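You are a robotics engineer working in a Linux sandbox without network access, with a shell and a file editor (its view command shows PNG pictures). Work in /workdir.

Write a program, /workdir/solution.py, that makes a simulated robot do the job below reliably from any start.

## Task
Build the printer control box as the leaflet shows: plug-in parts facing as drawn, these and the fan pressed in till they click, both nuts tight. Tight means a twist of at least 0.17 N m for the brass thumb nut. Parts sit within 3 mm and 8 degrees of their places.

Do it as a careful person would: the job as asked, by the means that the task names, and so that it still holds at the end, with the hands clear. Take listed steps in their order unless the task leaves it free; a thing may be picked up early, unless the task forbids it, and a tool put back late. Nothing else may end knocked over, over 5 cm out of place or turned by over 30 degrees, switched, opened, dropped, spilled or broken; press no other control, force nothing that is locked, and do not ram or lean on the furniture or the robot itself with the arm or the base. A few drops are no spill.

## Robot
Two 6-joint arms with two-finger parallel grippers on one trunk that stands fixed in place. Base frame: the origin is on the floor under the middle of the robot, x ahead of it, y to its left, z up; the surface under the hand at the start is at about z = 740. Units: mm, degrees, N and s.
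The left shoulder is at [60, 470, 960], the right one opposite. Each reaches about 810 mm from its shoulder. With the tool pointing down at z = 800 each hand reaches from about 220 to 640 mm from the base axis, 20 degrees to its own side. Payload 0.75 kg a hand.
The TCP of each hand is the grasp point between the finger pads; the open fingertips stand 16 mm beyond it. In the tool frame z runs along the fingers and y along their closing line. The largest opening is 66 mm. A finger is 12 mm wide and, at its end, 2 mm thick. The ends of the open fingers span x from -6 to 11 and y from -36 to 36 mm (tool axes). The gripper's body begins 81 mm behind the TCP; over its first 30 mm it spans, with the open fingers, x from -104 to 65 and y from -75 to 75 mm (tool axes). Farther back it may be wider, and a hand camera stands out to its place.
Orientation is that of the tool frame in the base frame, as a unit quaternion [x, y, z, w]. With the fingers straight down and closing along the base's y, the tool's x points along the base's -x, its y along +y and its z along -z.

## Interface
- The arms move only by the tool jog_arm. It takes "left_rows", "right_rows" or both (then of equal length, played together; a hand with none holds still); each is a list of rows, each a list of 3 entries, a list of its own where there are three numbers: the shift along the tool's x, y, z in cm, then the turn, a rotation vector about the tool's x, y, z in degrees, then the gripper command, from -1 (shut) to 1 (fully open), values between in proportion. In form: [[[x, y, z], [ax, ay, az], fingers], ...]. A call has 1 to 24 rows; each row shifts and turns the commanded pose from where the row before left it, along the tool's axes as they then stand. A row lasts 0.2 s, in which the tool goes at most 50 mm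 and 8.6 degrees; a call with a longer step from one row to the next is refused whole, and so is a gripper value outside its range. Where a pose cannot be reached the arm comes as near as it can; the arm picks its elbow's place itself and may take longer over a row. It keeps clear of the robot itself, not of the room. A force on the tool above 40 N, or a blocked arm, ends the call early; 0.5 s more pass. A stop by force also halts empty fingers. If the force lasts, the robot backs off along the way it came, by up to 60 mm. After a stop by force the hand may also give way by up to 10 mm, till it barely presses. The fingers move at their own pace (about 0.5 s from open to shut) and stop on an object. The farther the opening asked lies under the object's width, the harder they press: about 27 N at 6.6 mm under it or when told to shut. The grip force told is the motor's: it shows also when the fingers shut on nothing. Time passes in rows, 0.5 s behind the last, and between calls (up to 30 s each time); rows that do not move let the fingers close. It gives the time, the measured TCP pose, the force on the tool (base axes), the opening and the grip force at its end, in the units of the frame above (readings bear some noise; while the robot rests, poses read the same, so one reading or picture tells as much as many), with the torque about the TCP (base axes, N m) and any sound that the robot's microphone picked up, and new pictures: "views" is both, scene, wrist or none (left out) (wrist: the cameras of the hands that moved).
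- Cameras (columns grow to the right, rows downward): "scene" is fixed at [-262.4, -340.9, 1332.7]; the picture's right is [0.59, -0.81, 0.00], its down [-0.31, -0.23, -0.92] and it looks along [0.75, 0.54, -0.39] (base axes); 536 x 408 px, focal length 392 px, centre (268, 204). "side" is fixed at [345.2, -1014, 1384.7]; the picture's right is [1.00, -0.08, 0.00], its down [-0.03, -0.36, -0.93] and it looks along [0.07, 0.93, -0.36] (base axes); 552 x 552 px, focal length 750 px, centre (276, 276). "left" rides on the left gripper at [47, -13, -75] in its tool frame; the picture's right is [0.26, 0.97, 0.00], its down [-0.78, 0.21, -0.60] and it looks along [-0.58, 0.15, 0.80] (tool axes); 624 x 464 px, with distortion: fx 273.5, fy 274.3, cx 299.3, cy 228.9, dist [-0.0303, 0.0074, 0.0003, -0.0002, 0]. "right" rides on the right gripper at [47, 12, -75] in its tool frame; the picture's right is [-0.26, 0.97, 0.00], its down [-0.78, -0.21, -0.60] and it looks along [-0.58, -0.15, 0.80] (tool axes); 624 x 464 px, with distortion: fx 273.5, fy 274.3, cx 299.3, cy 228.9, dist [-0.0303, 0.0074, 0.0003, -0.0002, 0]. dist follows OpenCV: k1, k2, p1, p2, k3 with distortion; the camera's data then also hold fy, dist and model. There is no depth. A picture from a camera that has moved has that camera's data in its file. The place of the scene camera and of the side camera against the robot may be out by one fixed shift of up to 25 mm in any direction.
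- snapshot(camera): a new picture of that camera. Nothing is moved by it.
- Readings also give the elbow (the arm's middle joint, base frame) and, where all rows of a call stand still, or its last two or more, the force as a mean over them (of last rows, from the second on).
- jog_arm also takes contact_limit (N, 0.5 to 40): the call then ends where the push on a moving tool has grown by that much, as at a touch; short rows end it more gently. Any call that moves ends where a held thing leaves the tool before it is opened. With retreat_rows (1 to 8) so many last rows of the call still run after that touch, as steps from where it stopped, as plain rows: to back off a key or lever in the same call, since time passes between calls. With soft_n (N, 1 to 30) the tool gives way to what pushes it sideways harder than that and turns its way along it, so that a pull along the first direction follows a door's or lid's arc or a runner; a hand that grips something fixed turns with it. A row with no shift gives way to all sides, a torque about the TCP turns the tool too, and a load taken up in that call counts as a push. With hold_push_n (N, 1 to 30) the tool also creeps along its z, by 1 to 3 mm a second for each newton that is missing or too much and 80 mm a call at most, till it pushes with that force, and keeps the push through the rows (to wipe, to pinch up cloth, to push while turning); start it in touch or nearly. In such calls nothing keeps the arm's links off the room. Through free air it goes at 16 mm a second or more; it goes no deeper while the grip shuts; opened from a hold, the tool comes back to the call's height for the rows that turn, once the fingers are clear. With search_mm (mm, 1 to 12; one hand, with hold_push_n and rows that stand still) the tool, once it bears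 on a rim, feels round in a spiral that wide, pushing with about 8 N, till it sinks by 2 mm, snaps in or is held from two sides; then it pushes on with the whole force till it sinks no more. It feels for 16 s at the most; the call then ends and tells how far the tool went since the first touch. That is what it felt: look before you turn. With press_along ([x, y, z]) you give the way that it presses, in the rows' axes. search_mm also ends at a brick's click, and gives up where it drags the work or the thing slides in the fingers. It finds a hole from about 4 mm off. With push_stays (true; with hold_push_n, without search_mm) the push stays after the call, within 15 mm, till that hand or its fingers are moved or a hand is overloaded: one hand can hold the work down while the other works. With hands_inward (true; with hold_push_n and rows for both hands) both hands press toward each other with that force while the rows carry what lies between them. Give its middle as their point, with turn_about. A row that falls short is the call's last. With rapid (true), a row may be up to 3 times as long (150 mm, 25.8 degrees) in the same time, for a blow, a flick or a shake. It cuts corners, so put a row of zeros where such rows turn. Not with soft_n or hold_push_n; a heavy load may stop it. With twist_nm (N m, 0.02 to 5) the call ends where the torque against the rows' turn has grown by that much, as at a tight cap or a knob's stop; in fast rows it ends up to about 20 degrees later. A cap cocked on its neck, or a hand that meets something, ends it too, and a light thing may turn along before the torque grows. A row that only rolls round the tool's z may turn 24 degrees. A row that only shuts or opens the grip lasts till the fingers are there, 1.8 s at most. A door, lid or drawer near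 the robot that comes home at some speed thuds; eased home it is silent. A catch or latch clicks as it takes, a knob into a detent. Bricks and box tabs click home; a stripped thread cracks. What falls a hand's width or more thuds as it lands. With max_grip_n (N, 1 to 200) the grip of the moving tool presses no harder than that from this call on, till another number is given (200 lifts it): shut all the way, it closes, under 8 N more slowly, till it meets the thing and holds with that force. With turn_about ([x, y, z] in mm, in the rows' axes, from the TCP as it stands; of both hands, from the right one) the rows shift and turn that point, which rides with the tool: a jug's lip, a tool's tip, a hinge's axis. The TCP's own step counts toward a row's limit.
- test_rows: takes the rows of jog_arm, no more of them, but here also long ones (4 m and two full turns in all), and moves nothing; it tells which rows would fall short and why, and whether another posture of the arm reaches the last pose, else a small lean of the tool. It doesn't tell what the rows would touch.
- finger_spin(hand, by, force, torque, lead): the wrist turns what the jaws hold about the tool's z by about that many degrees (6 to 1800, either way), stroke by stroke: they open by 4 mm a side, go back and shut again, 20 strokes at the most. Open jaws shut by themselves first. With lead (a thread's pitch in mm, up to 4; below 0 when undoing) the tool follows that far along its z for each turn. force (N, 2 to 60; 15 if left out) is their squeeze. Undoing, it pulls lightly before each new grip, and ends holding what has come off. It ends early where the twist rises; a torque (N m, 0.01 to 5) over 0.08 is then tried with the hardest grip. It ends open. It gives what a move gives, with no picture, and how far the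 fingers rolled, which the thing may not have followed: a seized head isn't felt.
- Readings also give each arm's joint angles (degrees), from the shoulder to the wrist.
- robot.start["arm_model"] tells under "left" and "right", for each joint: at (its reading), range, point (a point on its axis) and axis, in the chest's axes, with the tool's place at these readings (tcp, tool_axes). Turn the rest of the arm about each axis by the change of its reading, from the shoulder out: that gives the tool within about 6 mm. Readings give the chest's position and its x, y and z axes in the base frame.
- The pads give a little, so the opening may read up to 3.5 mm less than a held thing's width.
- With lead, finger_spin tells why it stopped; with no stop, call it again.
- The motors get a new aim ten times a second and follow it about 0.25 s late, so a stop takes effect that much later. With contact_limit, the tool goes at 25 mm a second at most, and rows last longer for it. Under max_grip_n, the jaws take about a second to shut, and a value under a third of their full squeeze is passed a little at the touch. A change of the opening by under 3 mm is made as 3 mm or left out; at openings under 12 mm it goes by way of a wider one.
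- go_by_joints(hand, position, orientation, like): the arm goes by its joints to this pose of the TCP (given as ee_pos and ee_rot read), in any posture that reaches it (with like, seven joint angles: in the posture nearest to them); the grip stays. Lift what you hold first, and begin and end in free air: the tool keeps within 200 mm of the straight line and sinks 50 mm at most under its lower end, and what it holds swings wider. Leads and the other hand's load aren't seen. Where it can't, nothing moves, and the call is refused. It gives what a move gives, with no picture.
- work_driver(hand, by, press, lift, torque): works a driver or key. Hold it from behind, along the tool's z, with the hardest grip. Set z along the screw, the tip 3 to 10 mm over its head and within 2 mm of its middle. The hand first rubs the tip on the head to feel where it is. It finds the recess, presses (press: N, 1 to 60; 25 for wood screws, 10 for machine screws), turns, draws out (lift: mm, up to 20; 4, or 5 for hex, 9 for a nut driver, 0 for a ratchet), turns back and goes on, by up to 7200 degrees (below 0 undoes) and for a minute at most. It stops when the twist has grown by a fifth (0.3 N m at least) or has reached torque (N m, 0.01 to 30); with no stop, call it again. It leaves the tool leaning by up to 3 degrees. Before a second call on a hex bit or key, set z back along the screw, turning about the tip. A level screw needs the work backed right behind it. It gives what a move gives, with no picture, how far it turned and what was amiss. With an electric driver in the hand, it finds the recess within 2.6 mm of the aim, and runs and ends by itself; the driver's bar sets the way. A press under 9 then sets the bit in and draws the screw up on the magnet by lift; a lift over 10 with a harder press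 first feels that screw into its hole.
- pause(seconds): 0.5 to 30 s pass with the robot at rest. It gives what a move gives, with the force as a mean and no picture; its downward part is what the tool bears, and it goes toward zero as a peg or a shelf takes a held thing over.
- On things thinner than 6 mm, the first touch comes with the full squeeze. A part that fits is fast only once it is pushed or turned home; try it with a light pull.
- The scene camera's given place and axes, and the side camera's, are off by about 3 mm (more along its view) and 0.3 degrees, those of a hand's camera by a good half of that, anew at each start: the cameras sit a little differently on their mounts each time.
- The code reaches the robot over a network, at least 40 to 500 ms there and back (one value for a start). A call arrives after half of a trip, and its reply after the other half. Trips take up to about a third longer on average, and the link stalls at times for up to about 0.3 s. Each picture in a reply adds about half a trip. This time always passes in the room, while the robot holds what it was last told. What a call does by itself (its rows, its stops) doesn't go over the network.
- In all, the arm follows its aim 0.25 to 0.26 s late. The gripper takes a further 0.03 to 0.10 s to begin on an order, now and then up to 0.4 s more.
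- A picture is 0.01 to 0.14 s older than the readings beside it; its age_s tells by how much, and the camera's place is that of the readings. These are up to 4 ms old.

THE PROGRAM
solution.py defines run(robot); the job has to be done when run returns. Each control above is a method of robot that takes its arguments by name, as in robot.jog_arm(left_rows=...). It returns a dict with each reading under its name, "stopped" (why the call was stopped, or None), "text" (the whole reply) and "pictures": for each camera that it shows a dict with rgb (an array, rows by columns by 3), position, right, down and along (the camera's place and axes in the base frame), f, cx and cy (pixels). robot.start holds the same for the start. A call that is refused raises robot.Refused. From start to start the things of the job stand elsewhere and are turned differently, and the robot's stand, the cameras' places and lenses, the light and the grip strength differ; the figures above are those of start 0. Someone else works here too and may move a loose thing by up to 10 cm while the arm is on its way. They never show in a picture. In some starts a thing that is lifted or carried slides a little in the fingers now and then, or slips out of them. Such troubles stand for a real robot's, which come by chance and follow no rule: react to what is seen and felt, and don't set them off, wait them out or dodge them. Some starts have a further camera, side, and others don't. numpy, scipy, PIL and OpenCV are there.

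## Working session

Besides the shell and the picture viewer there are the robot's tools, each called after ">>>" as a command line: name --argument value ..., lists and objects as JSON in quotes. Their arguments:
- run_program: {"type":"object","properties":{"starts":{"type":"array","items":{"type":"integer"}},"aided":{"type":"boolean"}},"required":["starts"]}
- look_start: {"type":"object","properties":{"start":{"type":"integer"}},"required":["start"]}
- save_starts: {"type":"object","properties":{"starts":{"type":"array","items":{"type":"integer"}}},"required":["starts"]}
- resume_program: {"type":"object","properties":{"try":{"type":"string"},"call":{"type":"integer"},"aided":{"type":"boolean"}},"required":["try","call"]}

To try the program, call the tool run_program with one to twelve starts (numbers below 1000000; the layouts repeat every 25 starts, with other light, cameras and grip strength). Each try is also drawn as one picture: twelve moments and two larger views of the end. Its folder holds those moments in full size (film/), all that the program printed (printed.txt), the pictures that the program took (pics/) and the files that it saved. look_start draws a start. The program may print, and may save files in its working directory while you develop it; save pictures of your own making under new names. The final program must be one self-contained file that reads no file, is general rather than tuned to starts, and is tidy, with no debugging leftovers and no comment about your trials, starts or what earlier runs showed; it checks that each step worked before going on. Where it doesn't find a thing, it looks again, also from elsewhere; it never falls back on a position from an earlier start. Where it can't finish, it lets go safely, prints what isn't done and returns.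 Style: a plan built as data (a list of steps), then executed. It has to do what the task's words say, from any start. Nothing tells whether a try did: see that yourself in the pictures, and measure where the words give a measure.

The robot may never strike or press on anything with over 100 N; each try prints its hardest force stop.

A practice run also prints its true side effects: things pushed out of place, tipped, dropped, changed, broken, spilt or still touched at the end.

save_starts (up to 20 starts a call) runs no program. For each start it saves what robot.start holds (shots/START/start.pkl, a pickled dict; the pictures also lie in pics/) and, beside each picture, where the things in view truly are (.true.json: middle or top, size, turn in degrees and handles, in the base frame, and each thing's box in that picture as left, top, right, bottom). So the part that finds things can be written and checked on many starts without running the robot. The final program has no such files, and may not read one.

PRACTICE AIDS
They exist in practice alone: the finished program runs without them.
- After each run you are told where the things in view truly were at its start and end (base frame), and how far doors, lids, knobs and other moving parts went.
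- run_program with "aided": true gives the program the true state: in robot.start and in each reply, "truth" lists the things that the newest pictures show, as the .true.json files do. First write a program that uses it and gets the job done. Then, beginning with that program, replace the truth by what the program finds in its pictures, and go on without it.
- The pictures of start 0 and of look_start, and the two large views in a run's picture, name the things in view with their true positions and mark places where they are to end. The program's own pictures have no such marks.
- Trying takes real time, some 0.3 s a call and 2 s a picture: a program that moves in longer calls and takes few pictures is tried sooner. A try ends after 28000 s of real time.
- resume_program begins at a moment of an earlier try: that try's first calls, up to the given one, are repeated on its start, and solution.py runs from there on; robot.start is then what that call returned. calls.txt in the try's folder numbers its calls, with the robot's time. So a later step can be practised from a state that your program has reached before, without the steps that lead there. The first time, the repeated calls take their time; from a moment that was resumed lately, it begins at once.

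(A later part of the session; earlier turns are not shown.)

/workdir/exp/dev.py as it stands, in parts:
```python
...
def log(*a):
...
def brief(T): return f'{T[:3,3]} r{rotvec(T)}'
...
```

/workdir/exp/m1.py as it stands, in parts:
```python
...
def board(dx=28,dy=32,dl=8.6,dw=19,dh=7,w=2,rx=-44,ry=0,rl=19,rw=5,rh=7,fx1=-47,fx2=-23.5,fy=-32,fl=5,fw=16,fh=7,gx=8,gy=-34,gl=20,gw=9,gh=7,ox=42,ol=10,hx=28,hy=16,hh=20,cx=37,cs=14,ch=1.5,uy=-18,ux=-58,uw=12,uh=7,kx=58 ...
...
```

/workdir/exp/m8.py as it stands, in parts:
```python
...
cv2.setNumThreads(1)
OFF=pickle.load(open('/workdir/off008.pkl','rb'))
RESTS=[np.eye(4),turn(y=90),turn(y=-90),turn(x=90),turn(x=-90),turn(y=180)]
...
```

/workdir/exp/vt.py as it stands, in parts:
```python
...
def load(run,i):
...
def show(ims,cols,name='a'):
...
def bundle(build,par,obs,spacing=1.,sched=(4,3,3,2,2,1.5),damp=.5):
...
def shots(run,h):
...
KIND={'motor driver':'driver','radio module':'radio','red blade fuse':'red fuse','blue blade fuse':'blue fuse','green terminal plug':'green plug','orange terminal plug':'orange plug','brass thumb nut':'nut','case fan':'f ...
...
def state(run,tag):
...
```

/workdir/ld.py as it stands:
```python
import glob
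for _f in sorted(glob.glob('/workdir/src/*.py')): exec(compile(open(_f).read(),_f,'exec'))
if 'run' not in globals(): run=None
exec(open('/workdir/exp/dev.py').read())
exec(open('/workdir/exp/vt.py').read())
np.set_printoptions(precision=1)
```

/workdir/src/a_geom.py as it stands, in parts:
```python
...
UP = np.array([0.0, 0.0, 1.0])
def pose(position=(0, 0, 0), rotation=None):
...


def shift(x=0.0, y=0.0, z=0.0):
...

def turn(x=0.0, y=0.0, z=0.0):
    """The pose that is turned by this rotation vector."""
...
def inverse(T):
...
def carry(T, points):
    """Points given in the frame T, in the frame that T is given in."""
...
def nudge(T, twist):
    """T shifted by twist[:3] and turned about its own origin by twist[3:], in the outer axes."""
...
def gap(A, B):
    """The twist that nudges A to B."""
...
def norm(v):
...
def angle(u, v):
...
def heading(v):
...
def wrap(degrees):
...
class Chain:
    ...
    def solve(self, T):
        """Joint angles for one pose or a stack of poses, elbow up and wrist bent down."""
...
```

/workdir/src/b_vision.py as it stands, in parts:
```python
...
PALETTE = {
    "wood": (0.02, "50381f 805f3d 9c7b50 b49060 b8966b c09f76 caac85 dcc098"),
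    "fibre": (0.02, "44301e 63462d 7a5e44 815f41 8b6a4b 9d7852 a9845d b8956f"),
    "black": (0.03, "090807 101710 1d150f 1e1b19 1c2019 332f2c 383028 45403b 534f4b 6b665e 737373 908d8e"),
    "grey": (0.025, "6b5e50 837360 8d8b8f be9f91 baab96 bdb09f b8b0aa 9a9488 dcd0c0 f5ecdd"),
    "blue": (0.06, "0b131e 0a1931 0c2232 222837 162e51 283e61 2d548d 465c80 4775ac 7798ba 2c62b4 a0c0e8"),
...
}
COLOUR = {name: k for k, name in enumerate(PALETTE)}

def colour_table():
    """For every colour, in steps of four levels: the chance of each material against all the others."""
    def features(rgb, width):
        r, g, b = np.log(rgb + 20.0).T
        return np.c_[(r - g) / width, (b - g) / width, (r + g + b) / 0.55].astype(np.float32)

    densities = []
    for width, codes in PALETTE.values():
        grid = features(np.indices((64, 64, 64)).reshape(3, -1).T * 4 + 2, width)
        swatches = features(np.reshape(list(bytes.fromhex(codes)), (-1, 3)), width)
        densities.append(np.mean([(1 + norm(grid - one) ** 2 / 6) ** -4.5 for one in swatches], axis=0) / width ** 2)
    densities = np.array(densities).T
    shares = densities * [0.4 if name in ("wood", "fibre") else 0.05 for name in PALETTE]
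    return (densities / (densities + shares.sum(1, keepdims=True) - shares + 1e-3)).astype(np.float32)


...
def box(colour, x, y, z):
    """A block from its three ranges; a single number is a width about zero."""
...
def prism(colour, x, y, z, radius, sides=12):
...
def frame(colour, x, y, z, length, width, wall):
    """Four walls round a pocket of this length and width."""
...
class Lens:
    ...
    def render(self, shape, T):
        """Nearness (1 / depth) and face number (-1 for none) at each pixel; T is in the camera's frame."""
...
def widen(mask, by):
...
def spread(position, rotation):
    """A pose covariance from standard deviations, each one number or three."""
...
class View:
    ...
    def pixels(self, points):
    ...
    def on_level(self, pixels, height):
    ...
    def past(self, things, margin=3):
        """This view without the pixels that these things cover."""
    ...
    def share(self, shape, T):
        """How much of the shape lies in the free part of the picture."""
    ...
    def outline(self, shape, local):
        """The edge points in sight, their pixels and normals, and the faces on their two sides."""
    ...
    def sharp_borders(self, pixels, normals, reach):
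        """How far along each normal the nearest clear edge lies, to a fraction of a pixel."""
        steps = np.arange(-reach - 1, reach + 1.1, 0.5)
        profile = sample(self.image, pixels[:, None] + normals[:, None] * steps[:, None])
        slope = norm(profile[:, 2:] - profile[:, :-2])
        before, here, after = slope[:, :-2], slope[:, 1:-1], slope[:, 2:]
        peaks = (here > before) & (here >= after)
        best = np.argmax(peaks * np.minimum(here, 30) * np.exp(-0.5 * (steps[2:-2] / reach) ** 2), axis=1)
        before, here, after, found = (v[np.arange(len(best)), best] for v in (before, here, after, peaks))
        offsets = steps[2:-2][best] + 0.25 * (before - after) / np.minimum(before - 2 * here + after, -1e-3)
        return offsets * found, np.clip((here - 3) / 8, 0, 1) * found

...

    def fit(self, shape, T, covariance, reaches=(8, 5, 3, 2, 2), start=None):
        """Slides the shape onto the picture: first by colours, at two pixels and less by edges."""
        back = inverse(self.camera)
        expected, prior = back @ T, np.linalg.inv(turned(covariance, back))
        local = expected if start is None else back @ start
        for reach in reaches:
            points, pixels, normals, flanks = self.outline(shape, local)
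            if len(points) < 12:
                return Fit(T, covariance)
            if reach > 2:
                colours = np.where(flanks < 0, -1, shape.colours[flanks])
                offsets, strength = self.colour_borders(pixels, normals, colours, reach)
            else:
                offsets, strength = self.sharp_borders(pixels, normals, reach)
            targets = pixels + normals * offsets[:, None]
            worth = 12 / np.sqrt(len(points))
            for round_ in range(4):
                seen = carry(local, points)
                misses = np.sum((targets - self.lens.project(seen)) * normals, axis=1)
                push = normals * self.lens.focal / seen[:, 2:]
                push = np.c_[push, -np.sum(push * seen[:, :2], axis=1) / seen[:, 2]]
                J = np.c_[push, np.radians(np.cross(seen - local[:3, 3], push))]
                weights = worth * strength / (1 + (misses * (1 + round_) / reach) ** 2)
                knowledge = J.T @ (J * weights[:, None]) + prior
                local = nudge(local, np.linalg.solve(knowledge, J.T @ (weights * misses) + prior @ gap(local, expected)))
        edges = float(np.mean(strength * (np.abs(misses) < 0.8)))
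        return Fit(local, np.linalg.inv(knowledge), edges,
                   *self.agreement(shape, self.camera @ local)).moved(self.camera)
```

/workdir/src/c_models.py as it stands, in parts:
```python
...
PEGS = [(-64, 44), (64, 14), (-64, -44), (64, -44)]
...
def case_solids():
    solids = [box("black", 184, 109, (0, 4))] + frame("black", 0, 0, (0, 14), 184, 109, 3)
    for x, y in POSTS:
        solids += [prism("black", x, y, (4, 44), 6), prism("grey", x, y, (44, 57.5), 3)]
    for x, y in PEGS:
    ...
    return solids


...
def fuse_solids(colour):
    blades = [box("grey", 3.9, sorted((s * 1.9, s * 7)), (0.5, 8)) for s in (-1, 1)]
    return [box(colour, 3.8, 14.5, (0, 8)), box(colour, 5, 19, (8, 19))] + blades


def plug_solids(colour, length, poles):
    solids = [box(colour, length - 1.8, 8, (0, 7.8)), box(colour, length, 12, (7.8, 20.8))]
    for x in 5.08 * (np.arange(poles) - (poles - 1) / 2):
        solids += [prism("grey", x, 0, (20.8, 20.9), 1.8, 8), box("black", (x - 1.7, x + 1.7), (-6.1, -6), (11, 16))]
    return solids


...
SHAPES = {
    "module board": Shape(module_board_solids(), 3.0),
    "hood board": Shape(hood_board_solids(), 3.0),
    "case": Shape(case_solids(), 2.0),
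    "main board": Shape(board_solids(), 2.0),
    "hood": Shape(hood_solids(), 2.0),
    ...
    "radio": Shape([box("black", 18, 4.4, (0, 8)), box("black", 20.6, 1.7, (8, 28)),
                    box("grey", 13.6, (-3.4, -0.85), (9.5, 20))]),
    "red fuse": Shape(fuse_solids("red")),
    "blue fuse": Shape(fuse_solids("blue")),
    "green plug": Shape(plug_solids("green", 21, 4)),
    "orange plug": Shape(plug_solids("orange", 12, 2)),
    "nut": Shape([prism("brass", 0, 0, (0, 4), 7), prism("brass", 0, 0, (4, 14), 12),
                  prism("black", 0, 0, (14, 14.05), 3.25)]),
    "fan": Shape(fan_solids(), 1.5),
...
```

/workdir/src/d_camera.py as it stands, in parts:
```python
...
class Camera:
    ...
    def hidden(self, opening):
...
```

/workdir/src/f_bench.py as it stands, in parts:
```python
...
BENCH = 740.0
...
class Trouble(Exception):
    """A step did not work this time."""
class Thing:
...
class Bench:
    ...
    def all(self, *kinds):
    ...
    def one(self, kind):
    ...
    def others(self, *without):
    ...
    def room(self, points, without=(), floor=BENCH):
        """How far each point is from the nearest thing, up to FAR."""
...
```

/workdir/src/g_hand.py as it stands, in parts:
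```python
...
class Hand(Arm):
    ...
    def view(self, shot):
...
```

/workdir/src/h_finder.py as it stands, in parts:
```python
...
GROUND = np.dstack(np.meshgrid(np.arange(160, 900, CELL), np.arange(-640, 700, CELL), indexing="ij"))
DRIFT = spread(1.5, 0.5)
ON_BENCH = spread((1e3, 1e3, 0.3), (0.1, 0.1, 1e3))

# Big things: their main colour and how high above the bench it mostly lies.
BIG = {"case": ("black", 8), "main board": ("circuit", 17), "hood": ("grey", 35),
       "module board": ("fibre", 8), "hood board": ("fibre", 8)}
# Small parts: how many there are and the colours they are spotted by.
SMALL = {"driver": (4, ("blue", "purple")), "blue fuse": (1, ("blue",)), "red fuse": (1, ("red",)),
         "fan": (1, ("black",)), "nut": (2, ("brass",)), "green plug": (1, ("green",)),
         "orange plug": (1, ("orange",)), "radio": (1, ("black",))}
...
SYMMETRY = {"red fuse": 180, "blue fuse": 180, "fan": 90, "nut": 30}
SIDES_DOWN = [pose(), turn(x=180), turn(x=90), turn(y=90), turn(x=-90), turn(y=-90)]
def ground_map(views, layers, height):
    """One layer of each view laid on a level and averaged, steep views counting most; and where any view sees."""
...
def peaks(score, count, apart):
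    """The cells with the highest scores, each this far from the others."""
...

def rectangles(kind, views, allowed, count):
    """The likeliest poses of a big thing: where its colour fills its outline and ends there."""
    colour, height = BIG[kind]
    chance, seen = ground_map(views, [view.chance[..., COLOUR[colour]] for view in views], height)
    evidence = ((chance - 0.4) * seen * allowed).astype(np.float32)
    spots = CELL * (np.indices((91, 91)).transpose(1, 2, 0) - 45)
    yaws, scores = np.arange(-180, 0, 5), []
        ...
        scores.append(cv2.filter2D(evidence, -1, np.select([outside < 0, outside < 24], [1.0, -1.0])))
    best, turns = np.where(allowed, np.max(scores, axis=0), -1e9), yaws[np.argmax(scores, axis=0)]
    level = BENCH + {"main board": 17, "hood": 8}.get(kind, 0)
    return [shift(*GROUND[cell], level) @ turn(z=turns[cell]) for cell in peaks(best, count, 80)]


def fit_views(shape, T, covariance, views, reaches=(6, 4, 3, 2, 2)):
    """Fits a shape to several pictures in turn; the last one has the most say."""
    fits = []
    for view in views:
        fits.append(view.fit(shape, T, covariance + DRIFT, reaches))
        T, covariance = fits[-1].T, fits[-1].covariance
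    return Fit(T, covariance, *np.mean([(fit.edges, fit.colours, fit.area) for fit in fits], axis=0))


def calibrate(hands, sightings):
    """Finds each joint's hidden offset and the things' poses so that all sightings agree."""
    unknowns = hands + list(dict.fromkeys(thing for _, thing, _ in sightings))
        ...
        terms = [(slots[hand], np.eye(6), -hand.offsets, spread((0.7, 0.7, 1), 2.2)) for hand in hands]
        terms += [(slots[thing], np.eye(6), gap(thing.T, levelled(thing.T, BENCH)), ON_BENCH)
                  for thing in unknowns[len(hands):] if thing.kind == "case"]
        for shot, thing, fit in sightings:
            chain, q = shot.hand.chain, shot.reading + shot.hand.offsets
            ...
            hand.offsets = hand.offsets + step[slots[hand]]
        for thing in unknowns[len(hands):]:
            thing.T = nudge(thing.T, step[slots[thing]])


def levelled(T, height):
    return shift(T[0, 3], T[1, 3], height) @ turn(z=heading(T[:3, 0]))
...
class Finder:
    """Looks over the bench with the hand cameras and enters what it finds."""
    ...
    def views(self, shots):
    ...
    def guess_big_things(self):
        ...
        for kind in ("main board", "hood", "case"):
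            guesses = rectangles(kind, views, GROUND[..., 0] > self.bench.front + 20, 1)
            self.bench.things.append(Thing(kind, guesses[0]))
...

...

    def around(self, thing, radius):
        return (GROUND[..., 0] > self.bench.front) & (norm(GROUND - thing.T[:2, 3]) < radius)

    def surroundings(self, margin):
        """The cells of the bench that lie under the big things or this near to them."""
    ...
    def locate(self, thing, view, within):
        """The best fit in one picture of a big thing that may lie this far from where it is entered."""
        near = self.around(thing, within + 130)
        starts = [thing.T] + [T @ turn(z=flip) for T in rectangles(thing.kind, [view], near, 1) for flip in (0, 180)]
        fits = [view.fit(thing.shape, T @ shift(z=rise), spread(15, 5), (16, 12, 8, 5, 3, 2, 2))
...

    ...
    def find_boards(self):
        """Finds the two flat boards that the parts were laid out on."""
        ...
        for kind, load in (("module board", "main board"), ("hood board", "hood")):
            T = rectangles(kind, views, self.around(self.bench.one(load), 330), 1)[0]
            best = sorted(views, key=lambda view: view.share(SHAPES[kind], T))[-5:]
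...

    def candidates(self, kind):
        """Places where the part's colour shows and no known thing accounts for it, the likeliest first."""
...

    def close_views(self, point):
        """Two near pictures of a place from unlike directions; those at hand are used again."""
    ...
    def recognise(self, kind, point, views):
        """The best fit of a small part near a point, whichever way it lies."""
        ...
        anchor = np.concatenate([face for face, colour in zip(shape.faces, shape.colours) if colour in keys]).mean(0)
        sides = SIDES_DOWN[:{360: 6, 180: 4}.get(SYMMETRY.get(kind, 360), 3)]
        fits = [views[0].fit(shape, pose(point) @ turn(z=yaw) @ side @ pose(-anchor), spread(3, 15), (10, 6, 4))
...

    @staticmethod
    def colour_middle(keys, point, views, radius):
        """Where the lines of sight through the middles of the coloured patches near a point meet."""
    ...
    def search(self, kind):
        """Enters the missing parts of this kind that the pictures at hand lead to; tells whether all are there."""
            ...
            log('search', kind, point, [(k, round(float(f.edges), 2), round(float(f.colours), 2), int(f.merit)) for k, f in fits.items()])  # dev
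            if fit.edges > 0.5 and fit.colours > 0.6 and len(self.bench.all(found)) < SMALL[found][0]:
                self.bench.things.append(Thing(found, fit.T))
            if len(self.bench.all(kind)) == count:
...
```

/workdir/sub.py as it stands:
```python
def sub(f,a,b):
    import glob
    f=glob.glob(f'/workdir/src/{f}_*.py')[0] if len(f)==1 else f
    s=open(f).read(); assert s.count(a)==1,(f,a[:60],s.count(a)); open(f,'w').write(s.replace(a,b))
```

```bash
cd /workdir && export OMP_NUM_THREADS=1 OPENBLAS_NUM_THREADS=1 && cat >> exp/vt.py <<'E'
TRUTH0=pickle.load(open('/workdir/truth0.pkl','rb'))
def check(f,s):
    out=[]
    for t in TRUTH0[s%25]:
        if t['name'] in KIND:
            L=f.bench.all(KIND[t['name']])
            if not L: out.append(KIND[t['name']]+' MISSING'); continue
            m=min(L,key=lambda m:norm(m.middle-t['centre']))
            out.append(f"{m.kind[:6]} {','.join(str(int(round(v))) for v in m.middle-t['centre'])} y{wrap(heading(m.T[:3,0])-t['yaw']):.0f} t{angle(m.T[:3,2],UP)-t['tilt']:.0f}")
    print(s,'front',f.bench.front,' | '.join(out))
E
cat > /tmp/a.py <<'E'
exec(open('/workdir/ld.py').read())
for s in(4,5): check(state(f'010_start{s}','end'),s)
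E
python3 /tmp/a.py; grep -h -E "search|obstacle|board \[\(|real" runs/010_start?/log.txt | sed 's/np.float64//g' | cut -c1-130
```

```text
4 front 230.0 main b 0,0,-1 y-0 t0 | hood -1,-1,-3 y-180 t1 | driver -1,0,-3 y-2 t3 | driver 0,1,-2 y15 t-1 | driver -42,30,-5 y-154 t97 | driver -1,2,-3 y1 t1 | red fu -1,0,-3 y-33 t-2 | blue f -1,0,-4 y155 t1 | green  -3,0,-5 y1 t-1 | orange -1,0,-5 y-4 t2 | radio MISSING | fan -2,0,-3 y90 t1 | nut -3,-1,2 y0 t179 | nut -3,0,3 y-149 t162 | hood b -73,-172,0 y-27 t0 | case -1,0,0 y0 t0 | module -2,3,0 y0 t0
5 front 330.0 main b 4,-2,-1 y0 t0 | hood 3,-3,-3 y-0 t0 | driver 3,0,-4 y1 t2 | driver 5,-3,-3 y-6 t1 | driver 4,-1,-2 y3 t-2 | driver 4,-2,-2 y-9 t0 | red fu 3,-2,-4 y-155 t-1 | blue f 3,-3,-5 y90 t0 | green  3,1,-5 y1 t0 | orange 4,-2,-5 y-47 t-0 | radio 3,-2,-3 y1 t4 | fan 3,-3,-2 y-0 t-0 | nut 2,-2,-3 y-179 t-1 | nut 2,-3,-1 y121 t0 | module 3,-1,0 y-0 t0 | case 4,-2,0 y0 t0 | hood b 3,-2,0 y-0 t0
#46 obstacle [644. 0.] [896. 392.]
#46 obstacle [656. -452.] [896. -308.]
#46 obstacle [672. 540.] [860. 660.]
#118 module board [((0.66), (0.8)), ((0.46), (0.71))]
#118 hood board [((0.13), (0.6)), ((0.09), (0.61))]
#118 obstacle [644. -20.] [896. 400.]
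#118 obstacle [660. -448.] [896. -324.]
#118 obstacle [672. 552.] [848. 668.]
#124 search driver [388. 404. 754.] [('driver', 0.48, 0.85, 555), ('blue fuse', 0.31, 0.68, 244)]
#127 search driver [344. 440. 754.] [('driver', 0.69, 0.85, 647), ('blue fuse', 0.3, 0.53, 71)]
#133 search driver [360. 324. 754.] [('driver', 0.79, 0.87, 945), ('blue fuse', 0.39, 0.59, 139)]
#139 search driver [420. 348. 754.] [('driver', 0.41, 0.49, 125), ('blue fuse', 0.81, 0.66, 402)]
#145 search driver [328. 380. 754.] [('driver', 0.69, 0.77, 601), ('blue fuse', 0.35, 0.39, 23)]
#152 search driver [360. -164. 754.] [('driver', 0.21, 0.55, 230), ('blue fuse', 0.18, 0.28, -40)]
#158 search driver [492. -168. 754.] [('driver', 0.2, 0.47, 93), ('blue fuse', 0.1, 0.15, -69)]
#165 search driver [452. 192. 754.] [('driver', 0.22, 0.55, 119), ('blue fuse', 0.09, 0.1, -47)]
#168 search red fuse [356. 272. 754.] [('red fuse', 0.89, 0.81, 835)]
#168 search fan [352. -156. 754.] [('fan', 0.79, 0.94, 5130)]
#175 search nut [364. -200. 754.] [('nut', 0.66, 0.96, 1289)]
#178 search nut [364. -92. 754.] [('nut', 0.55, 0.88, 836)]
#184 search green plug [396. -12. 754.] [('green plug', 0.86, 0.94, 1078)]
#190 search orange plug [328. -104. 754.] [('orange plug', 0.87, 0.94, 767)]
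#196 search radio [308. -508. 754.] [('radio', 0.06, 0.0, -92)]
#203 search radio [404. 272. 754.] [('radio', 0.44, 0.59, 180)]
#207 search radio [492. 388. 754.] [('radio', 0.49, 0.72, 779)]
#207 search radio [408. -224. 754.] [('radio', 0.4, 0.7, 473)]
#207 search radio [412. -200. 754.] [('radio', 0.39, 0.71, 447)]
#211 search radio [284. -512. 754.] [('radio', 0.06, 0.0, -93)]
#214 search radio [508. -216. 754.] [('radio', 0.43, 0.71, 808)]
#220 search radio [468. -568. 754.] [('radio', 0.17, 0.51, 83)]
#220 real 421.77 cpu 76.96
#46 obstacle [704. -268.] [896. 176.]
#46 obstacle [764. -492.] [896. -364.]
#46 obstacle [804. 500.] [896. 620.]
#116 module board [((0.66), (0.84)), ((0.42), (0.73))]
#116 hood board [((0.63), (0.75)), ((0.57), (0.75))]
#116 obstacle [708. -272.] [896. 176.]
#116 obstacle [768. -500.] [896. -372.]
#116 obstacle [816. 496.] [896. 616.]
#122 search driver [564. 412. 754.] [('driver', 0.79, 0.91, 1003), ('blue fuse', 0.41, 0.62, 183)]
#128 search driver [440. 416. 754.] [('driver', 0.84, 0.84, 793), ('blue fuse', 0.34, 0.74, 193)]
#134 search driver [428. 176. 754.] [('driver', 0.86, 0.87, 838), ('blue fuse', 0.4, 0.67, 221)]
#140 search driver [448. 288. 754.] [('driver', 0.44, 0.56, 228), ('blue fuse', 0.78, 0.88, 699)]
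#143 search driver [412. 316. 754.] [('driver', 0.73, 0.76, 537), ('blue fuse', 0.39, 0.34, -2)]
#149 search red fuse [504. 412. 754.] [('red fuse', 0.83, 0.91, 678)]
#156 search fan [428. -156. 754.] [('fan', 0.76, 0.86, 3807)]
#162 search nut [424. -240. 754.] [('nut', 0.86, 0.9, 956)]
#168 search nut [464. -304. 754.] [('nut', 0.89, 0.88, 1218)]
#171 search green plug [436. -96. 754.] [('green plug', 0.88, 0.96, 1601)]
#178 search orange plug [476. -76. 754.] [('orange plug', 0.81, 0.93, 681)]
#186 search radio [604. 308. 754.] [('radio', 0.35, 0.66, 424)]
#192 search radio [472. 212. 754.] [('radio', 0.56, 0.62, 241)]
#192 real 372.91 cpu 62.29
```

```bash
cd /workdir && export OMP_NUM_THREADS=1 OPENBLAS_NUM_THREADS=1 && cat >> exp/vt.py <<'E'
PAL=np.array([[200,170,120],[120,80,40],[0,0,0],[220,220,220],[0,80,255],[160,0,200],[255,0,0],[0,255,0],[0,100,0],[255,130,0],[255,255,0]],np.uint8)
def crop(v,point,things=(),W=64,s=3,seg=False):
    im=np.clip(v.image,0,255).astype(np.uint8)
    if seg: im=PAL[v.chance.argmax(-1)]
    im=cv2.resize(im,None,fx=s,fy=s,interpolation=cv2.INTER_CUBIC)
    for sh,T in things:
        for u in v.outline(sh,inverse(v.camera)@T)[1]:
            x,y=np.round((u+.5)*s-.5).astype(int); im[y,x]=(255,255,0)
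    n=int(W*s); return cv2.getRectSubPix(im,(n,n),tuple(map(float,v.pixels(point)*s)))
def gmap(f,s=1.2):
    V=f.views(f.shots); im=np.dstack([ground_map(V,[v.image[...,c] for v in V],8)[0] for c in range(3)]).clip(0,255).astype(np.uint8)
    w,seen=ground_map(V,[v.chance[...,0] for v in V],8); fb=ground_map(V,[v.chance[...,1] for v in V],8)[0]
    return [cv2.resize(x[:150][::-1,::-1],None,fx=s,fy=s) for x in(im,(np.dstack([w,fb,seen*.3])*255).astype(np.uint8))]
E
cat > /tmp/a.py <<'E'
exec(open('/workdir/ld.py').read())
f=state('010_start4','end'); ims=[]
f.bench.things=[t for t in f.bench.things if t.kind!='nut']
for k,p in(('driver',(388,404,754)),('radio',(404,272,754)),('nut',(364,-200,754)),('nut',(364,-92,754))):
    p=np.array(p,float); V=f.close_views(p); fit=f.recognise(k,p,V); print(k,fit.edges,fit.colours,fit.T[2,:3])
    ims+=[crop(v,p,[(SHAPES[k],fit.T)],67) for v in V]
show(ims,4); a=cv2.imread('v/a.png'); show(gmap(f),2); cv2.imwrite('v/a.png',np.vstack([a,cv2.imread('v/a.png')]))
E
python3 /tmp/a.py
```

```text
driver 0.5842795073986053 0.8080171048641205 [ 0.1 -0.3  0.9]
radio 0.45388273894786835 0.644762396812439 [ 0.1 -0.   1. ]
nut 0.9065970480442047 0.8935451805591583 [0. 0. 1.]
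nut 0.830108642578125 0.880394697189331 [ 0.1 -0.1  1. ]
```

View /workdir/v/a.png

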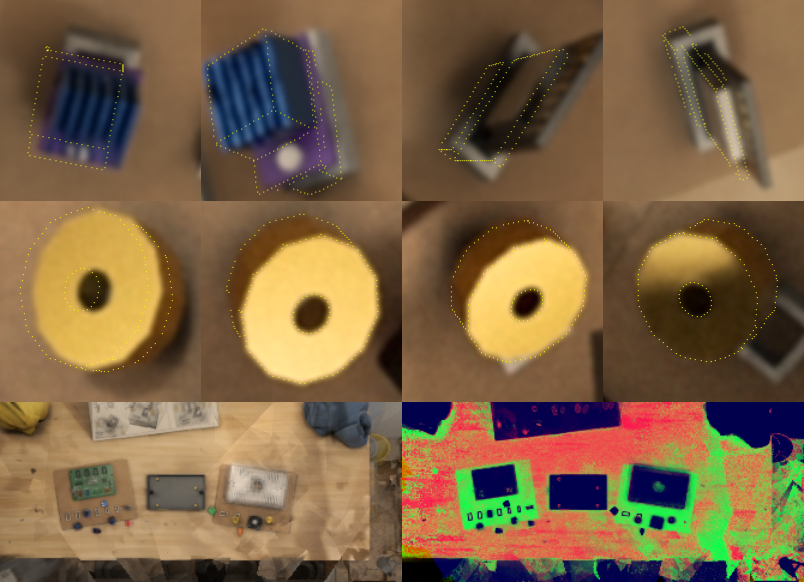

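```bash
cd /workdir && export OMP_NUM_THREADS=1 OPENBLAS_NUM_THREADS=1 && cat > /tmp/a.py <<'E'
exec(open('/workdir/ld.py').read())
obs=[]
for run in('009_start3','010_start4','010_start5'):
    f=state(run,'survey'); c=f.bench.one('case')
    for s in f.shots[14:]:
        v=s.hand.view(s)
        if v.share(c.shape,c.T)>.85:
            fit=v.fit(c.shape,c.T,spread(3,1),(4,3,2,2)); obs.append([np.clip(v.image,0,255).astype(np.uint8),inverse(v.camera)@fit.T,v.hidden.astype(np.uint8),v]); print(round(fit.edges,2),end=' ')
def build(w,h,fl,ph,sh,so,px):
    solids = [box("black", 190-2*w, 115-2*w, (0, fl))] + frame("black", 0, 0, (0, h), 190-2*w, 115-2*w, w)
    for x in(-px,px): solids += [prism("black", x, 0, (fl, ph), 6), prism("grey", x, 0, (ph, sh), 3)]
    for x, y in PEGS: solids += [prism("brass", x, y, (fl, so), 4.5, 6), prism("grey", x, y, (so, so+5.5), 2, 6)]
    return solids
V=[o.pop() for o in obs]
p,sh=bundle(build,dict(w=3,h=14,fl=4,ph=44,sh=57.5,so=10,px=83),obs,2.,(3,3,2,2,1.5))
show([crop(V[k],carry(V[k].camera@obs[k][1],(0,0,15)),[(sh,V[k].camera@obs[k][1])],280,2) for k in(1,4)],2)
E
python3 /tmp/a.py
```

```text
0.67 0.84 0.65 0.68 0.46 0.55 0.84 0.76 0.56 0.65 0.87 0.85 0.75 0.66 0.71 0.87 0.76 0.86 0.61 0.88 0.87 0.64 0.65 0.58 0.65 0.9 0.85 0.83 res [0.5 0.2 0.1 0.4 0.3 0.4 0.2 0.3 0.3 0.3 0.2 0.2 0.2 0.3 0.4 0.2 0.2 0.2 0.5 0.2 0.2 0.3 0.4 0.4 0.4 0.2 0.1 0.2]
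w=3.04 h=13.26 fl=3.79 ph=43.67 sh=54.87 so=9.31 px=82.97
```

View /workdir/v/a.png

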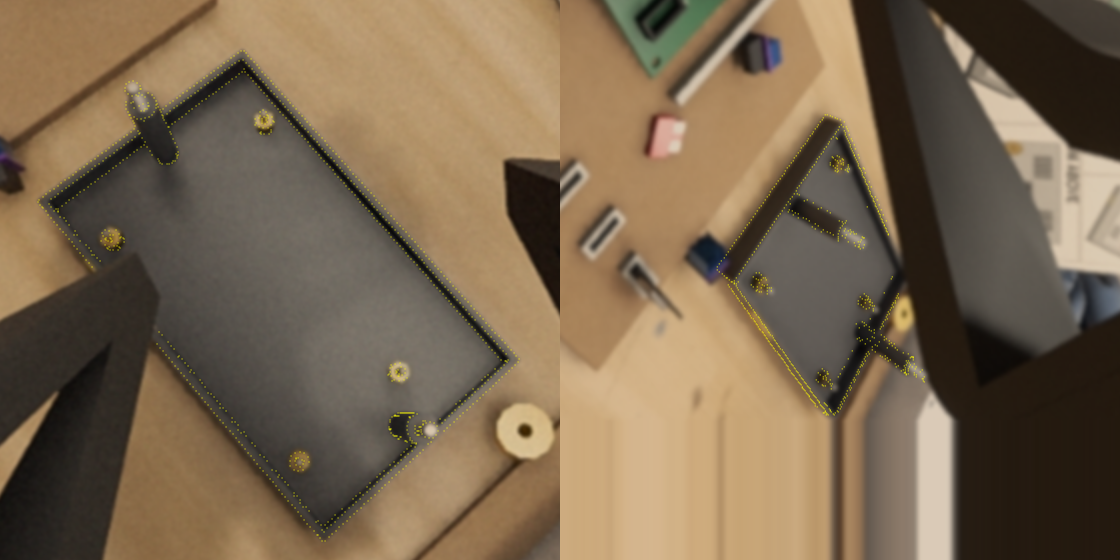

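```bash
cd /workdir && export OMP_NUM_THREADS=1 OPENBLAS_NUM_THREADS=1 && cat > /tmp/a.py <<'E'
exec(open('/workdir/ld.py').read())
R={}
for run,s0 in(('009_start3',3),('010_start4',4),('010_start5',5)):
    f=state(run,'end')
    for s in f.shots[14:]:
        v=s.hand.view(s); im=v.image.clip(0,None)
        for t in f.bench.things:
            if 'board' in t.kind and t.kind!='main board': continue
            tr=min((x for x in TRUTH0[s0] if KIND.get(x['name'])==t.kind),key=lambda x:norm(t.middle-x['centre']))
            d=norm(v.camera[:3,3]-t.middle)
            if abs(angle(t.T[:3,2],UP)-tr['tilt'])>8 or d>(260 if t.kind in BIG else 180) or v.share(t.shape,t.T)<.9 or angle(v.camera[:3,3]-t.middle,UP)>45: continue
            row=[]
            for g in(1,1.6,2.2):
                v.image=(160*(im/160)**g).astype(np.float32)
                fit=v.fit(t.shape,t.T,spread(6,2),(6,4,3,2,2,2)); row.append(carry(fit.T,t.shape.middle)[2]-tr['centre'][2])
            if fit.edges>.6: R.setdefault(t.kind,{}).setdefault(s0,[]).append(row)
for k in R: print(k,*[f'{len(r)}:{np.median(r,0)}' for r in R[k].values()])
E
python3 /tmp/a.py
```

```text
hood 6:[-2.5 -2.6 -2.8] 7:[-3.4 -3.5 -3.6] 6:[-2.7 -3.  -3.2]
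case 5:[-0.5 -0.2  0. ] 6:[-0.2  0.   0.2] 5:[-0.1  0.1  0.2]
main board 6:[-2.1 -2.2 -2.3] 3:[-1.5 -1.  -0.7] 5:[-1.2 -1.  -1. ]
driver 12:[-3.5 -2.5 -1.6] 10:[-2.2 -0.9 -0.3] 12:[-2.9 -2.4 -1.8]
blue fuse 3:[-3.9 -4.3 -3.6] 4:[-5.1 -5.2 -5.1] 2:[-6.7 -6.4 -6.2]
red fuse 3:[-4.1 -3.5 -3.6] 6:[-3.8 -4.  -3.8] 4:[-4.3 -4.3 -4.2]
fan 2:[-1.4 -1.3 -1.2] 4:[-3.  -2.9 -2.8] 4:[-1.8 -1.4 -1. ]
nut 4:[-1.3 -1.2 -1.3] 5:[-2.7 -2.  -2. ]
green plug 2:[-3.5 -2.9 -2.3] 3:[-4.3 -4.1 -4.7] 3:[-5.5 -5.7 -6. ]
orange plug 3:[-6.9 -7.4 -8.1] 2:[-5.7 -5.3 -5.4]
radio 3:[-0.2  0.5  0.6]
```

```bash
cd /workdir && export OMP_NUM_THREADS=1 OPENBLAS_NUM_THREADS=1 && python3 - <<'E'
import pickle,numpy as np
o=pickle.load(open('off008.pkl','rb')); A=np.array(list(o.values())); print(A.mean(0).round(2),A.std(0).round(2))
exec(open('/workdir/sub.py').read())
sub('b','''        slope = norm(profile[:, 2:] - profile[:, :-2])
''','''        profile = profile ** 2 / (2 * profile.mean(1, keepdims=True) + 1)
        slope = norm(profile[:, 2:] - profile[:, :-2])
''')
sub('b','''                knowledge = J.T @ (J * weights[:, None]) + prior
                local = nudge(local, np.linalg.solve(knowledge, J.T @ (weights * misses) + prior @ gap(local, expected)))
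''','''                # Blur may swell or shrink the whole outline a little, which says nothing of the pose.
                swell = weights * outward
                weighted = J.T * weights - np.outer(J.T @ swell, swell) / (swell @ outward + 12)
                knowledge = weighted @ J + prior
                local = nudge(local, np.linalg.solve(knowledge, weighted @ misses + prior @ gap(local, expected)))
''')
sub('b','''            worth = 12 / np.sqrt(len(points))
''','''            worth, outward = 12 / np.sqrt(len(points)), (flanks < 0) @ np.array([-1.0, 1.0])
''')
sub('b','COLOUR = {name: k for k, name in enumerate(PALETTE)}','COLOUR = {name: k for k, name in enumerate([*PALETTE, "steel"])}')
sub('b','''    return (densities / (densities + shares.sum(1, keepdims=True) - shares + 1e-3)).astype(np.float32)
''','''    chances = densities / (densities + shares.sum(1, keepdims=True) - shares + 1e-3)
    steel = np.maximum(chances[:, COLOUR["grey"]], 0.6 - 0.4 * chances[:, COLOUR["black"]])
    return np.c_[chances, steel].astype(np.float32)
''')
sub('b','the chance of each material against all the others."""','the chance of each material. Steel may mirror anything."""')
sub('c','box("grey", 13.6,','box("steel", 13.6,')
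sub('c','[box("grey", 3.9, sorted','[box("steel", 3.9, sorted')
sub('c','box(colour, 3.8, 14.5, (0, 8)), box(colour, 5, 19, (8, 19))','box(colour, 3.8, 14.6, (0, 7.8)), box(colour, 5, 18.7, (7.8, 18.7))')
sub('c','(0.5, 8)','(0.5, 7.8)')
sub('c','''box(colour, length - 1.8, 8, (0, 7.8)), box(colour, length, 12, (7.8, 20.8))]''','''box(colour, length - 1.7, 8, (0, 7.6)), box(colour, length, 11.8, (7.6, 20.5))]''')
sub('c','(20.8, 20.9), 1.8, 8), box("black", (x - 1.7, x + 1.7), (-6.1, -6), (11, 16))','(20.5, 20.6), 1.8, 8), box("black", (x - 1.7, x + 1.7), (-6, -5.9), (11, 16))')
sub('c','"green", 21, 4','"green", 20.8, 4'); sub('c','"orange", 12, 2','"orange", 11.8, 2')
sub('c','(44, 57.5), 3)]','(44, 55), 3), prism("grey", x, y, (55, 58), 1.5, 6)]')
sub('c','prism("black", 0, 0, (14, 14.05), 3.25)','prism("black", 0, 0, (-0.05, 14.05), 3.25)')
sub('h','def rectangles(kind, views, allowed, count):','def rectangles(kind, views, front, near, count):')
sub('h','* seen * allowed)','* seen * (GROUND[..., 0] > front))')
sub('h','np.where(allowed, np.max','np.where(near, np.max')
sub('h','peaks(best, count, 80)','peaks(best, count, 45)')
sub('h','GROUND[..., 0] > self.bench.front + 20, 1)','self.bench.front + 20, True, 1)')
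sub('h','self.around(thing, within + 130)','norm(GROUND - thing.T[:2, 3]) < within')
sub('h','[view], near, 1)','[view], self.bench.front, near, 1)')
sub('h','''    def around(self, thing, radius):
        return (GROUND[..., 0] > self.bench.front) & (norm(GROUND - thing.T[:2, 3]) < radius)

''','')
sub('h','''    level = BENCH + {"main board": 17, "hood": 8}.get(kind, 0)
    return [shift(*GROUND[cell], level)''','''    return [shift(*GROUND[cell], BENCH + level)''')
sub('h','colour, height = BIG[kind]','colour, height, level = BIG[kind]')
sub('h','''# Big things: their main colour and how high above the bench it mostly lies.
BIG = {"case": ("black", 8), "main board": ("circuit", 17), "hood": ("grey", 35),
       "module board": ("fibre", 8), "hood board": ("fibre", 8)}''','''# Big things: their main colour, and how high above the bench that colour and their origin usually lie.
BIG = {"case": ("black", 8, 0), "main board": ("circuit", 17, 17.6), "hood": ("grey", 35, 8),
       "module board": ("fibre", 8, 0), "hood board": ("fibre", 8, 0)}''')
sub('h','''        terms += [(slots[thing], np.eye(6), gap(thing.T, levelled(thing.T, BENCH)), ON_BENCH)
                  for thing in unknowns[len(hands):] if thing.kind == "case"]
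''','''        for thing in unknowns[len(hands):]:
            miss = gap(thing.T, levelled(thing.T, BENCH + BIG[thing.kind][2]))
            if thing.kind == "case" or (len(sightings) > 5 and norm(miss[3:]) < 1.3 and abs(miss[2]) < 5.5):
                terms.append((slots[thing], np.eye(6), miss, LYING_FLAT))
''')
sub('h','ON_BENCH =','LYING_FLAT =')
s=open('src/h_finder.py').read()
a=s.index('            T = rectangles(kind, views, self.around'); b=s.index('    def candidates')
s=s[:a]+'''            fits = []
            for T in rectangles(kind, views, self.bench.front, norm(GROUND - self.bench.one(load).T[:2, 3]) < 150, 3):
                best = sorted(views, key=lambda view: view.share(SHAPES[kind], T))[-5:]
                fits += [fit_views(SHAPES[kind], T @ turn(z=flip), spread((8, 8, 0), (0, 0, 4)), best, (10, 6, 3, 2, 2))
                         for flip in (0, 180)]
            log(kind, np.array([100 * f.edges * f.colours for f in fits]))  # dev
            self.bench.things.append(Thing(kind, levelled(max(fits, key=lambda fit: fit.edges * fit.colours).T, BENCH)))

'''+s[b:]
a=s.index('        sides = SIDES_DOWN[:{'); b=s.index('    @staticmethod\n    def colour_middle')
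s=s[:a]+'''        level, best = self.bench.level(point), []
        for tilt, favour in ((3, 1.15), (15, 1)):
            fits = []
            for side, yaw in itertools.product(SIDES_DOWN[:{360: 6, 180: 4}.get(SYMMETRY.get(kind, 360), 3)], range(0, 360, 30)):
                T = turn(z=yaw) @ side @ pose(-anchor)
                height = level - carry(T, shape.corners)[:, 2].min() if tilt < 5 else point[2]
                T = pose(views[0].on_level(views[0].pixels(point), height)) @ T
                fits.append((views[0].fit(shape, T, spread((4, 4, 2), (tilt, tilt, 15)), (10, 6, 4)), side))
            fits.sort(key=lambda one: -one[0].merit)
            for fit, side in fits[:12]:
                fit = fit_views(shape, fit.T, spread(2, (tilt, tilt, 12)), views[::-1])
                fit = fit_views(shape, fit.T, spread(1, (tilt / 2, tilt / 2, 6)), views, (4, 3, 2, 2))
                best.append((fit.merit * favour * (1.1 if side[2, 2] == 1 else 1), fit))
        return max(best, key=lambda one: one[0])[1]

'''+s[b:]
open('src/h_finder.py','w').write(s)
open('src/f_bench.py','a').write('''
    def level(self, point):
        """The height of the bench, or of the board that lies on it, under a point."""
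        boards = self.all("module board", "hood board")
        return BENCH + 8 * any((np.abs(carry(inverse(board.T), point)) < board.shape.half)[:2].all() for board in boards)
''')
E
cat > exp/m11.py <<'E'
exec(open('/workdir/ld.py').read())
# offline re-recognition: m11.py run...
LOG=open('/dev/null','w')
def no(*a): raise Trouble('x')
Finder.close_view=no
for run in sys.argv[1:]:
    f=state(run,'end'); s=int(run.split('start')[1]); f.bench.things=f.bench.all('case','hood','main board'); f.find_boards()
    t=time.time(); [f.search(k) for k in SMALL]; check(f,s); print(round(time.time()-t))
E
python3 exp/m11.py 010_start4 & python3 exp/m11.py 010_start5; wait
```

```text
[-0.16  0.09 -0.08  0.2   0.25 -0.12] [0.57 0.63 0.76 1.78 1.49 2.44]
5 front 330.0 main b 4,-2,-1 y0 t0 | hood 3,-3,-3 y-0 t0 | driver 4,-1,-2 y-1 t2 | driver 4,-2,-3 y-6 t1 | driver 4,-2,-2 y1 t-1 | driver 5,-2,-1 y-4 t0 | red fu 4,-2,-2 y45 t1 | blue f 4,0,-4 y40 t0 | green  3,0,-4 y-0 t1 | orange 3,-2,-4 y-71 t-1 | radio MISSING | fan 2,-3,-2 y-0 t-0 | nut 3,-2,-2 y-43 t-1 | nut 2,-2,-2 y0 t1 | module 3,-1,0 y-0 t0 | case 4,-2,0 y0 t0 | hood b 3,-2,0 y-0 t0
59
4 front 230.0 main b 0,0,-1 y-0 t0 | hood -1,-1,-3 y-180 t1 | driver -1,0,-1 y-8 t-1 | driver -36,51,-7 y-34 t27 | driver 0,1,-1 y0 t4 | driver 0,1,0 y1 t0 | red fu 0,1,-1 y148 t-4 | blue f -1,1,-3 y-1 t2 | green  -3,0,-3 y1 t-3 | orange -2,0,-3 y-11 t4 | radio MISSING | fan -2,0,-3 y0 t0 | nut -1,-2,-2 y-0 t0 | nut -2,0,-2 y-150 t-0 | hood b -99,9,0 y-175 t0 | case -1,0,0 y0 t0 | module 0,1,0 y-0 t0
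69
```

```bash
cd /workdir && export OMP_NUM_THREADS=1 OPENBLAS_NUM_THREADS=1 && cat > /tmp/a.py <<'E'
exec(open('/workdir/ld.py').read())
LOG=sys.stdout; ims=[]
for run,L in(('010_start5',[('radio',(472,212,754))]),('010_start4',[('driver',(360,324,754)),('radio',(404,272,754))])):
  f=state(run,'end')
  for k,p in L:
    f.bench.things=[t for t in f.bench.things if t.kind!=k]
    p=np.array(p,float); V=f.close_views(p); fit=f.recognise(k,p,V); print(k,fit.edges,fit.colours,fit.T[2,:])
    ims+=[crop(v,p+(0,0,8),[(SHAPES[k],v.fit(SHAPES[k],fit.T,DRIFT,(4,3,2)).T)],67) for v in V]+[crop(v,p+(0,0,8),[],67,seg=True) for v in V]
f.bench.things=f.bench.all('case','hood','main board'); f.find_boards()
show(ims,4)
E
python3 /tmp/a.py
```

```text
radio 0.49231281876564026 0.7046757638454437 [  0.   0.   1. 747.]Traceback (most recent call last):
  File "/tmp/a.py", line 8, in <module>
    ims+=[crop(v,p+(0,0,8),[(SHAPES[k],v.fit(SHAPES[k],fit.T,DRIFT,(4,3,2)).T)],67) for v in V]+[crop(v,p+(0,0,8),[],67,seg=True) for v in V]
                                                                                                 ~~~~^^^^^^^^^^^^^^^^^^^^^^^^^^^^
  File "<string>", line 175, in crop
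IndexError: index 11 is out of bounds for axis 0 with size 11
```

View /workdir/v/a.png

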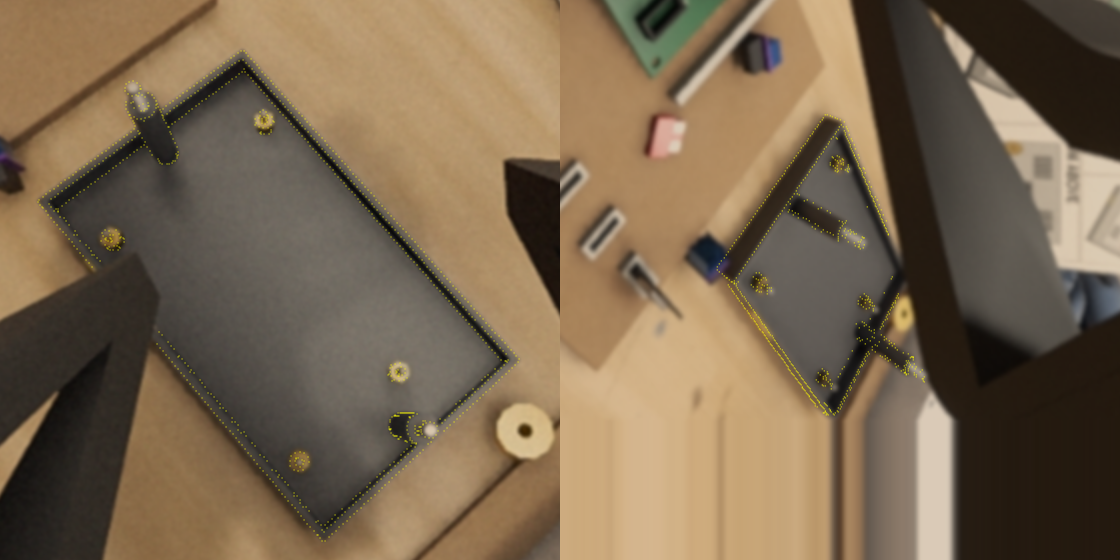

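```bash
cd /workdir && export OMP_NUM_THREADS=1 OPENBLAS_NUM_THREADS=1 && sed -i 's/PAL\[v.chance.argmax(-1)\]/PAL[v.chance[...,:11].argmax(-1)]/' exp/vt.py && echo "import os; os.path.exists('/workdir/v/a.png') and os.remove('/workdir/v/a.png')" >> ld.py && python3 /tmp/a.py
```

```text
radio 0.49231281876564026 0.7046757638454437 [  0.   0.   1. 747.]Traceback (most recent call last):
  File "/tmp/a.py", line 7, in <module>
    p=np.array(p,float); V=f.close_views(p); fit=f.recognise(k,p,V); print(k,fit.edges,fit.colours,fit.T[2,:])
                           ~~~~~~~~~~~~~^^^
  File "/workdir/src/h_finder.py", line 270, in close_views
    views.append(self.close_view(point, sides))
                 ~~~~~~~~~~~~~~~^^^^^^^^^^^^^^
  File "/workdir/src/h_finder.py", line 276, in close_view
    hand = self.nearest_hand(point)
  File "/workdir/src/h_finder.py", line 130, in nearest_hand
    return self.call(min(self.hands, key=lambda hand: norm(point - hand.chain.shoulder)))
           ~~~~~~~~~^^^^^^^^^^^^^^^^^^^^^^^^^^^^^^^^^^^^^^^^^^^^^^^^^^^^^^^^^^^^^^^^^^^^^
  File "/workdir/src/h_finder.py", line 126, in call
    other.park()
    ~~~~~~~~~~^^
  File "/workdir/src/g_hand.py", line 87, in park
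    self.move(self.home)
    ~~~~~~~~~^^^^^^^^^^^
  File "/workdir/src/g_hand.py", line 76, in move
    if not self.follow(self.route(T)):
           ~~~~~~~~~~~^^^^^^^^^^^^^^^
  File "/workdir/src/e_arm.py", line 78, in follow
    return self.play(commands[1:], **options)
           ~~~~~~~~~^^^^^^^^^^^^^^^^^^^^^^^^^
  File "/workdir/src/e_arm.py", line 60, in play
    self.take(self.robot.jog_arm(**{self.name + "_rows": rows[first:first + 24]}, **options))
              ^^^^^^^^^^^^^^^^^^
AttributeError: 'Fake' object has no attribute 'jog_arm'
```

View /workdir/v/a.png

```text
The path /workdir/v/a.png does not exist. Please provide a valid path.
```

```bash
cd /workdir && export OMP_NUM_THREADS=1 OPENBLAS_NUM_THREADS=1 && python3 - <<'E'
exec(open('/workdir/sub.py').read())
sub('b','''    def fit(self, shape''','''    def halo(self, shape, T, colours):
        """How much of these colours shows in a band round the thing."""
        inside = self.lens.render(shape, inverse(self.camera) @ T)[1] >= 0
        band = widen(inside, 8) & ~widen(inside, 3) & ~self.hidden
        return self.chance[band][:, colours].max(-1).sum() / (band.sum() + 1)

    def fit(self, shape''')
sub('h','''            if fit.edges > 0.5 and fit.colours > 0.6 and len(self.bench.all(found)) < SMALL[found][0]:
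''','''            halo = views[-1].past(self.bench.things[:3]).halo(SHAPES[found], fit.T, [COLOUR[key] for key in keys])
            overlap = -self.bench.room(carry(fit.T, SHAPES[found].points), floor=0).min()
            log('   halo', halo, overlap)  # dev
            if fit.edges - halo > 0.3 and fit.colours > 0.55 and overlap < 6 and len(self.bench.all(found)) < SMALL[found][0]:
''')
sub('h','self.bench.things[:3]','self.bench.all("case", "main board", *SMALL)')
E
cat > /tmp/a.py <<'E'
exec(open('/workdir/ld.py').read())
LOG=sys.stdout
f=state('010_start4','survey')
f.bench.things=f.bench.all('case','hood','main board'); 
views = [view.past(f.bench.things) for view in f.views(f.shots)]
for T in rectangles('hood board', views, f.bench.front, norm(GROUND - f.bench.one('hood').T[:2, 3]) < 150, 3): print(brief(T))
f.find_boards()
T=shift(438,-151,740)@turn(z=-98); sh=SHAPES['hood board']
best = sorted(views, key=lambda view: view.share(sh, T))[-5:]
F=[v.fit(sh,T,spread((4,4,1),(.5,.5,2)),(10,6,3,2,2)) for v in best]; print([(round(x.edges,2),round(x.colours,2)) for x in F])
show([crop(v,T[:3,3],[(sh,x.T)],330,1,seg=s) for s in(0,1) for v,x in list(zip(best,F))[2:]],3)
E
python3 /tmp/a.py
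```

```text
[ 400. -288.  740.] r[  -0.   -0. -125.]
[ 328. -140.  740.] r[ -0.  -0. -95.]
[ 456. -300.  740.] r[  -0.   -0. -170.]
#0 module board [52.9 31.9 10.2 12.3 7.7 8.3]
#0 hood board [5.7 5.4 8.8 10. 5.6 5.2]
[(0.63, 0.71), (0.85, 0.61), (0.38, 0.63), (0.85, 0.77), (0.55, 0.88)]
```

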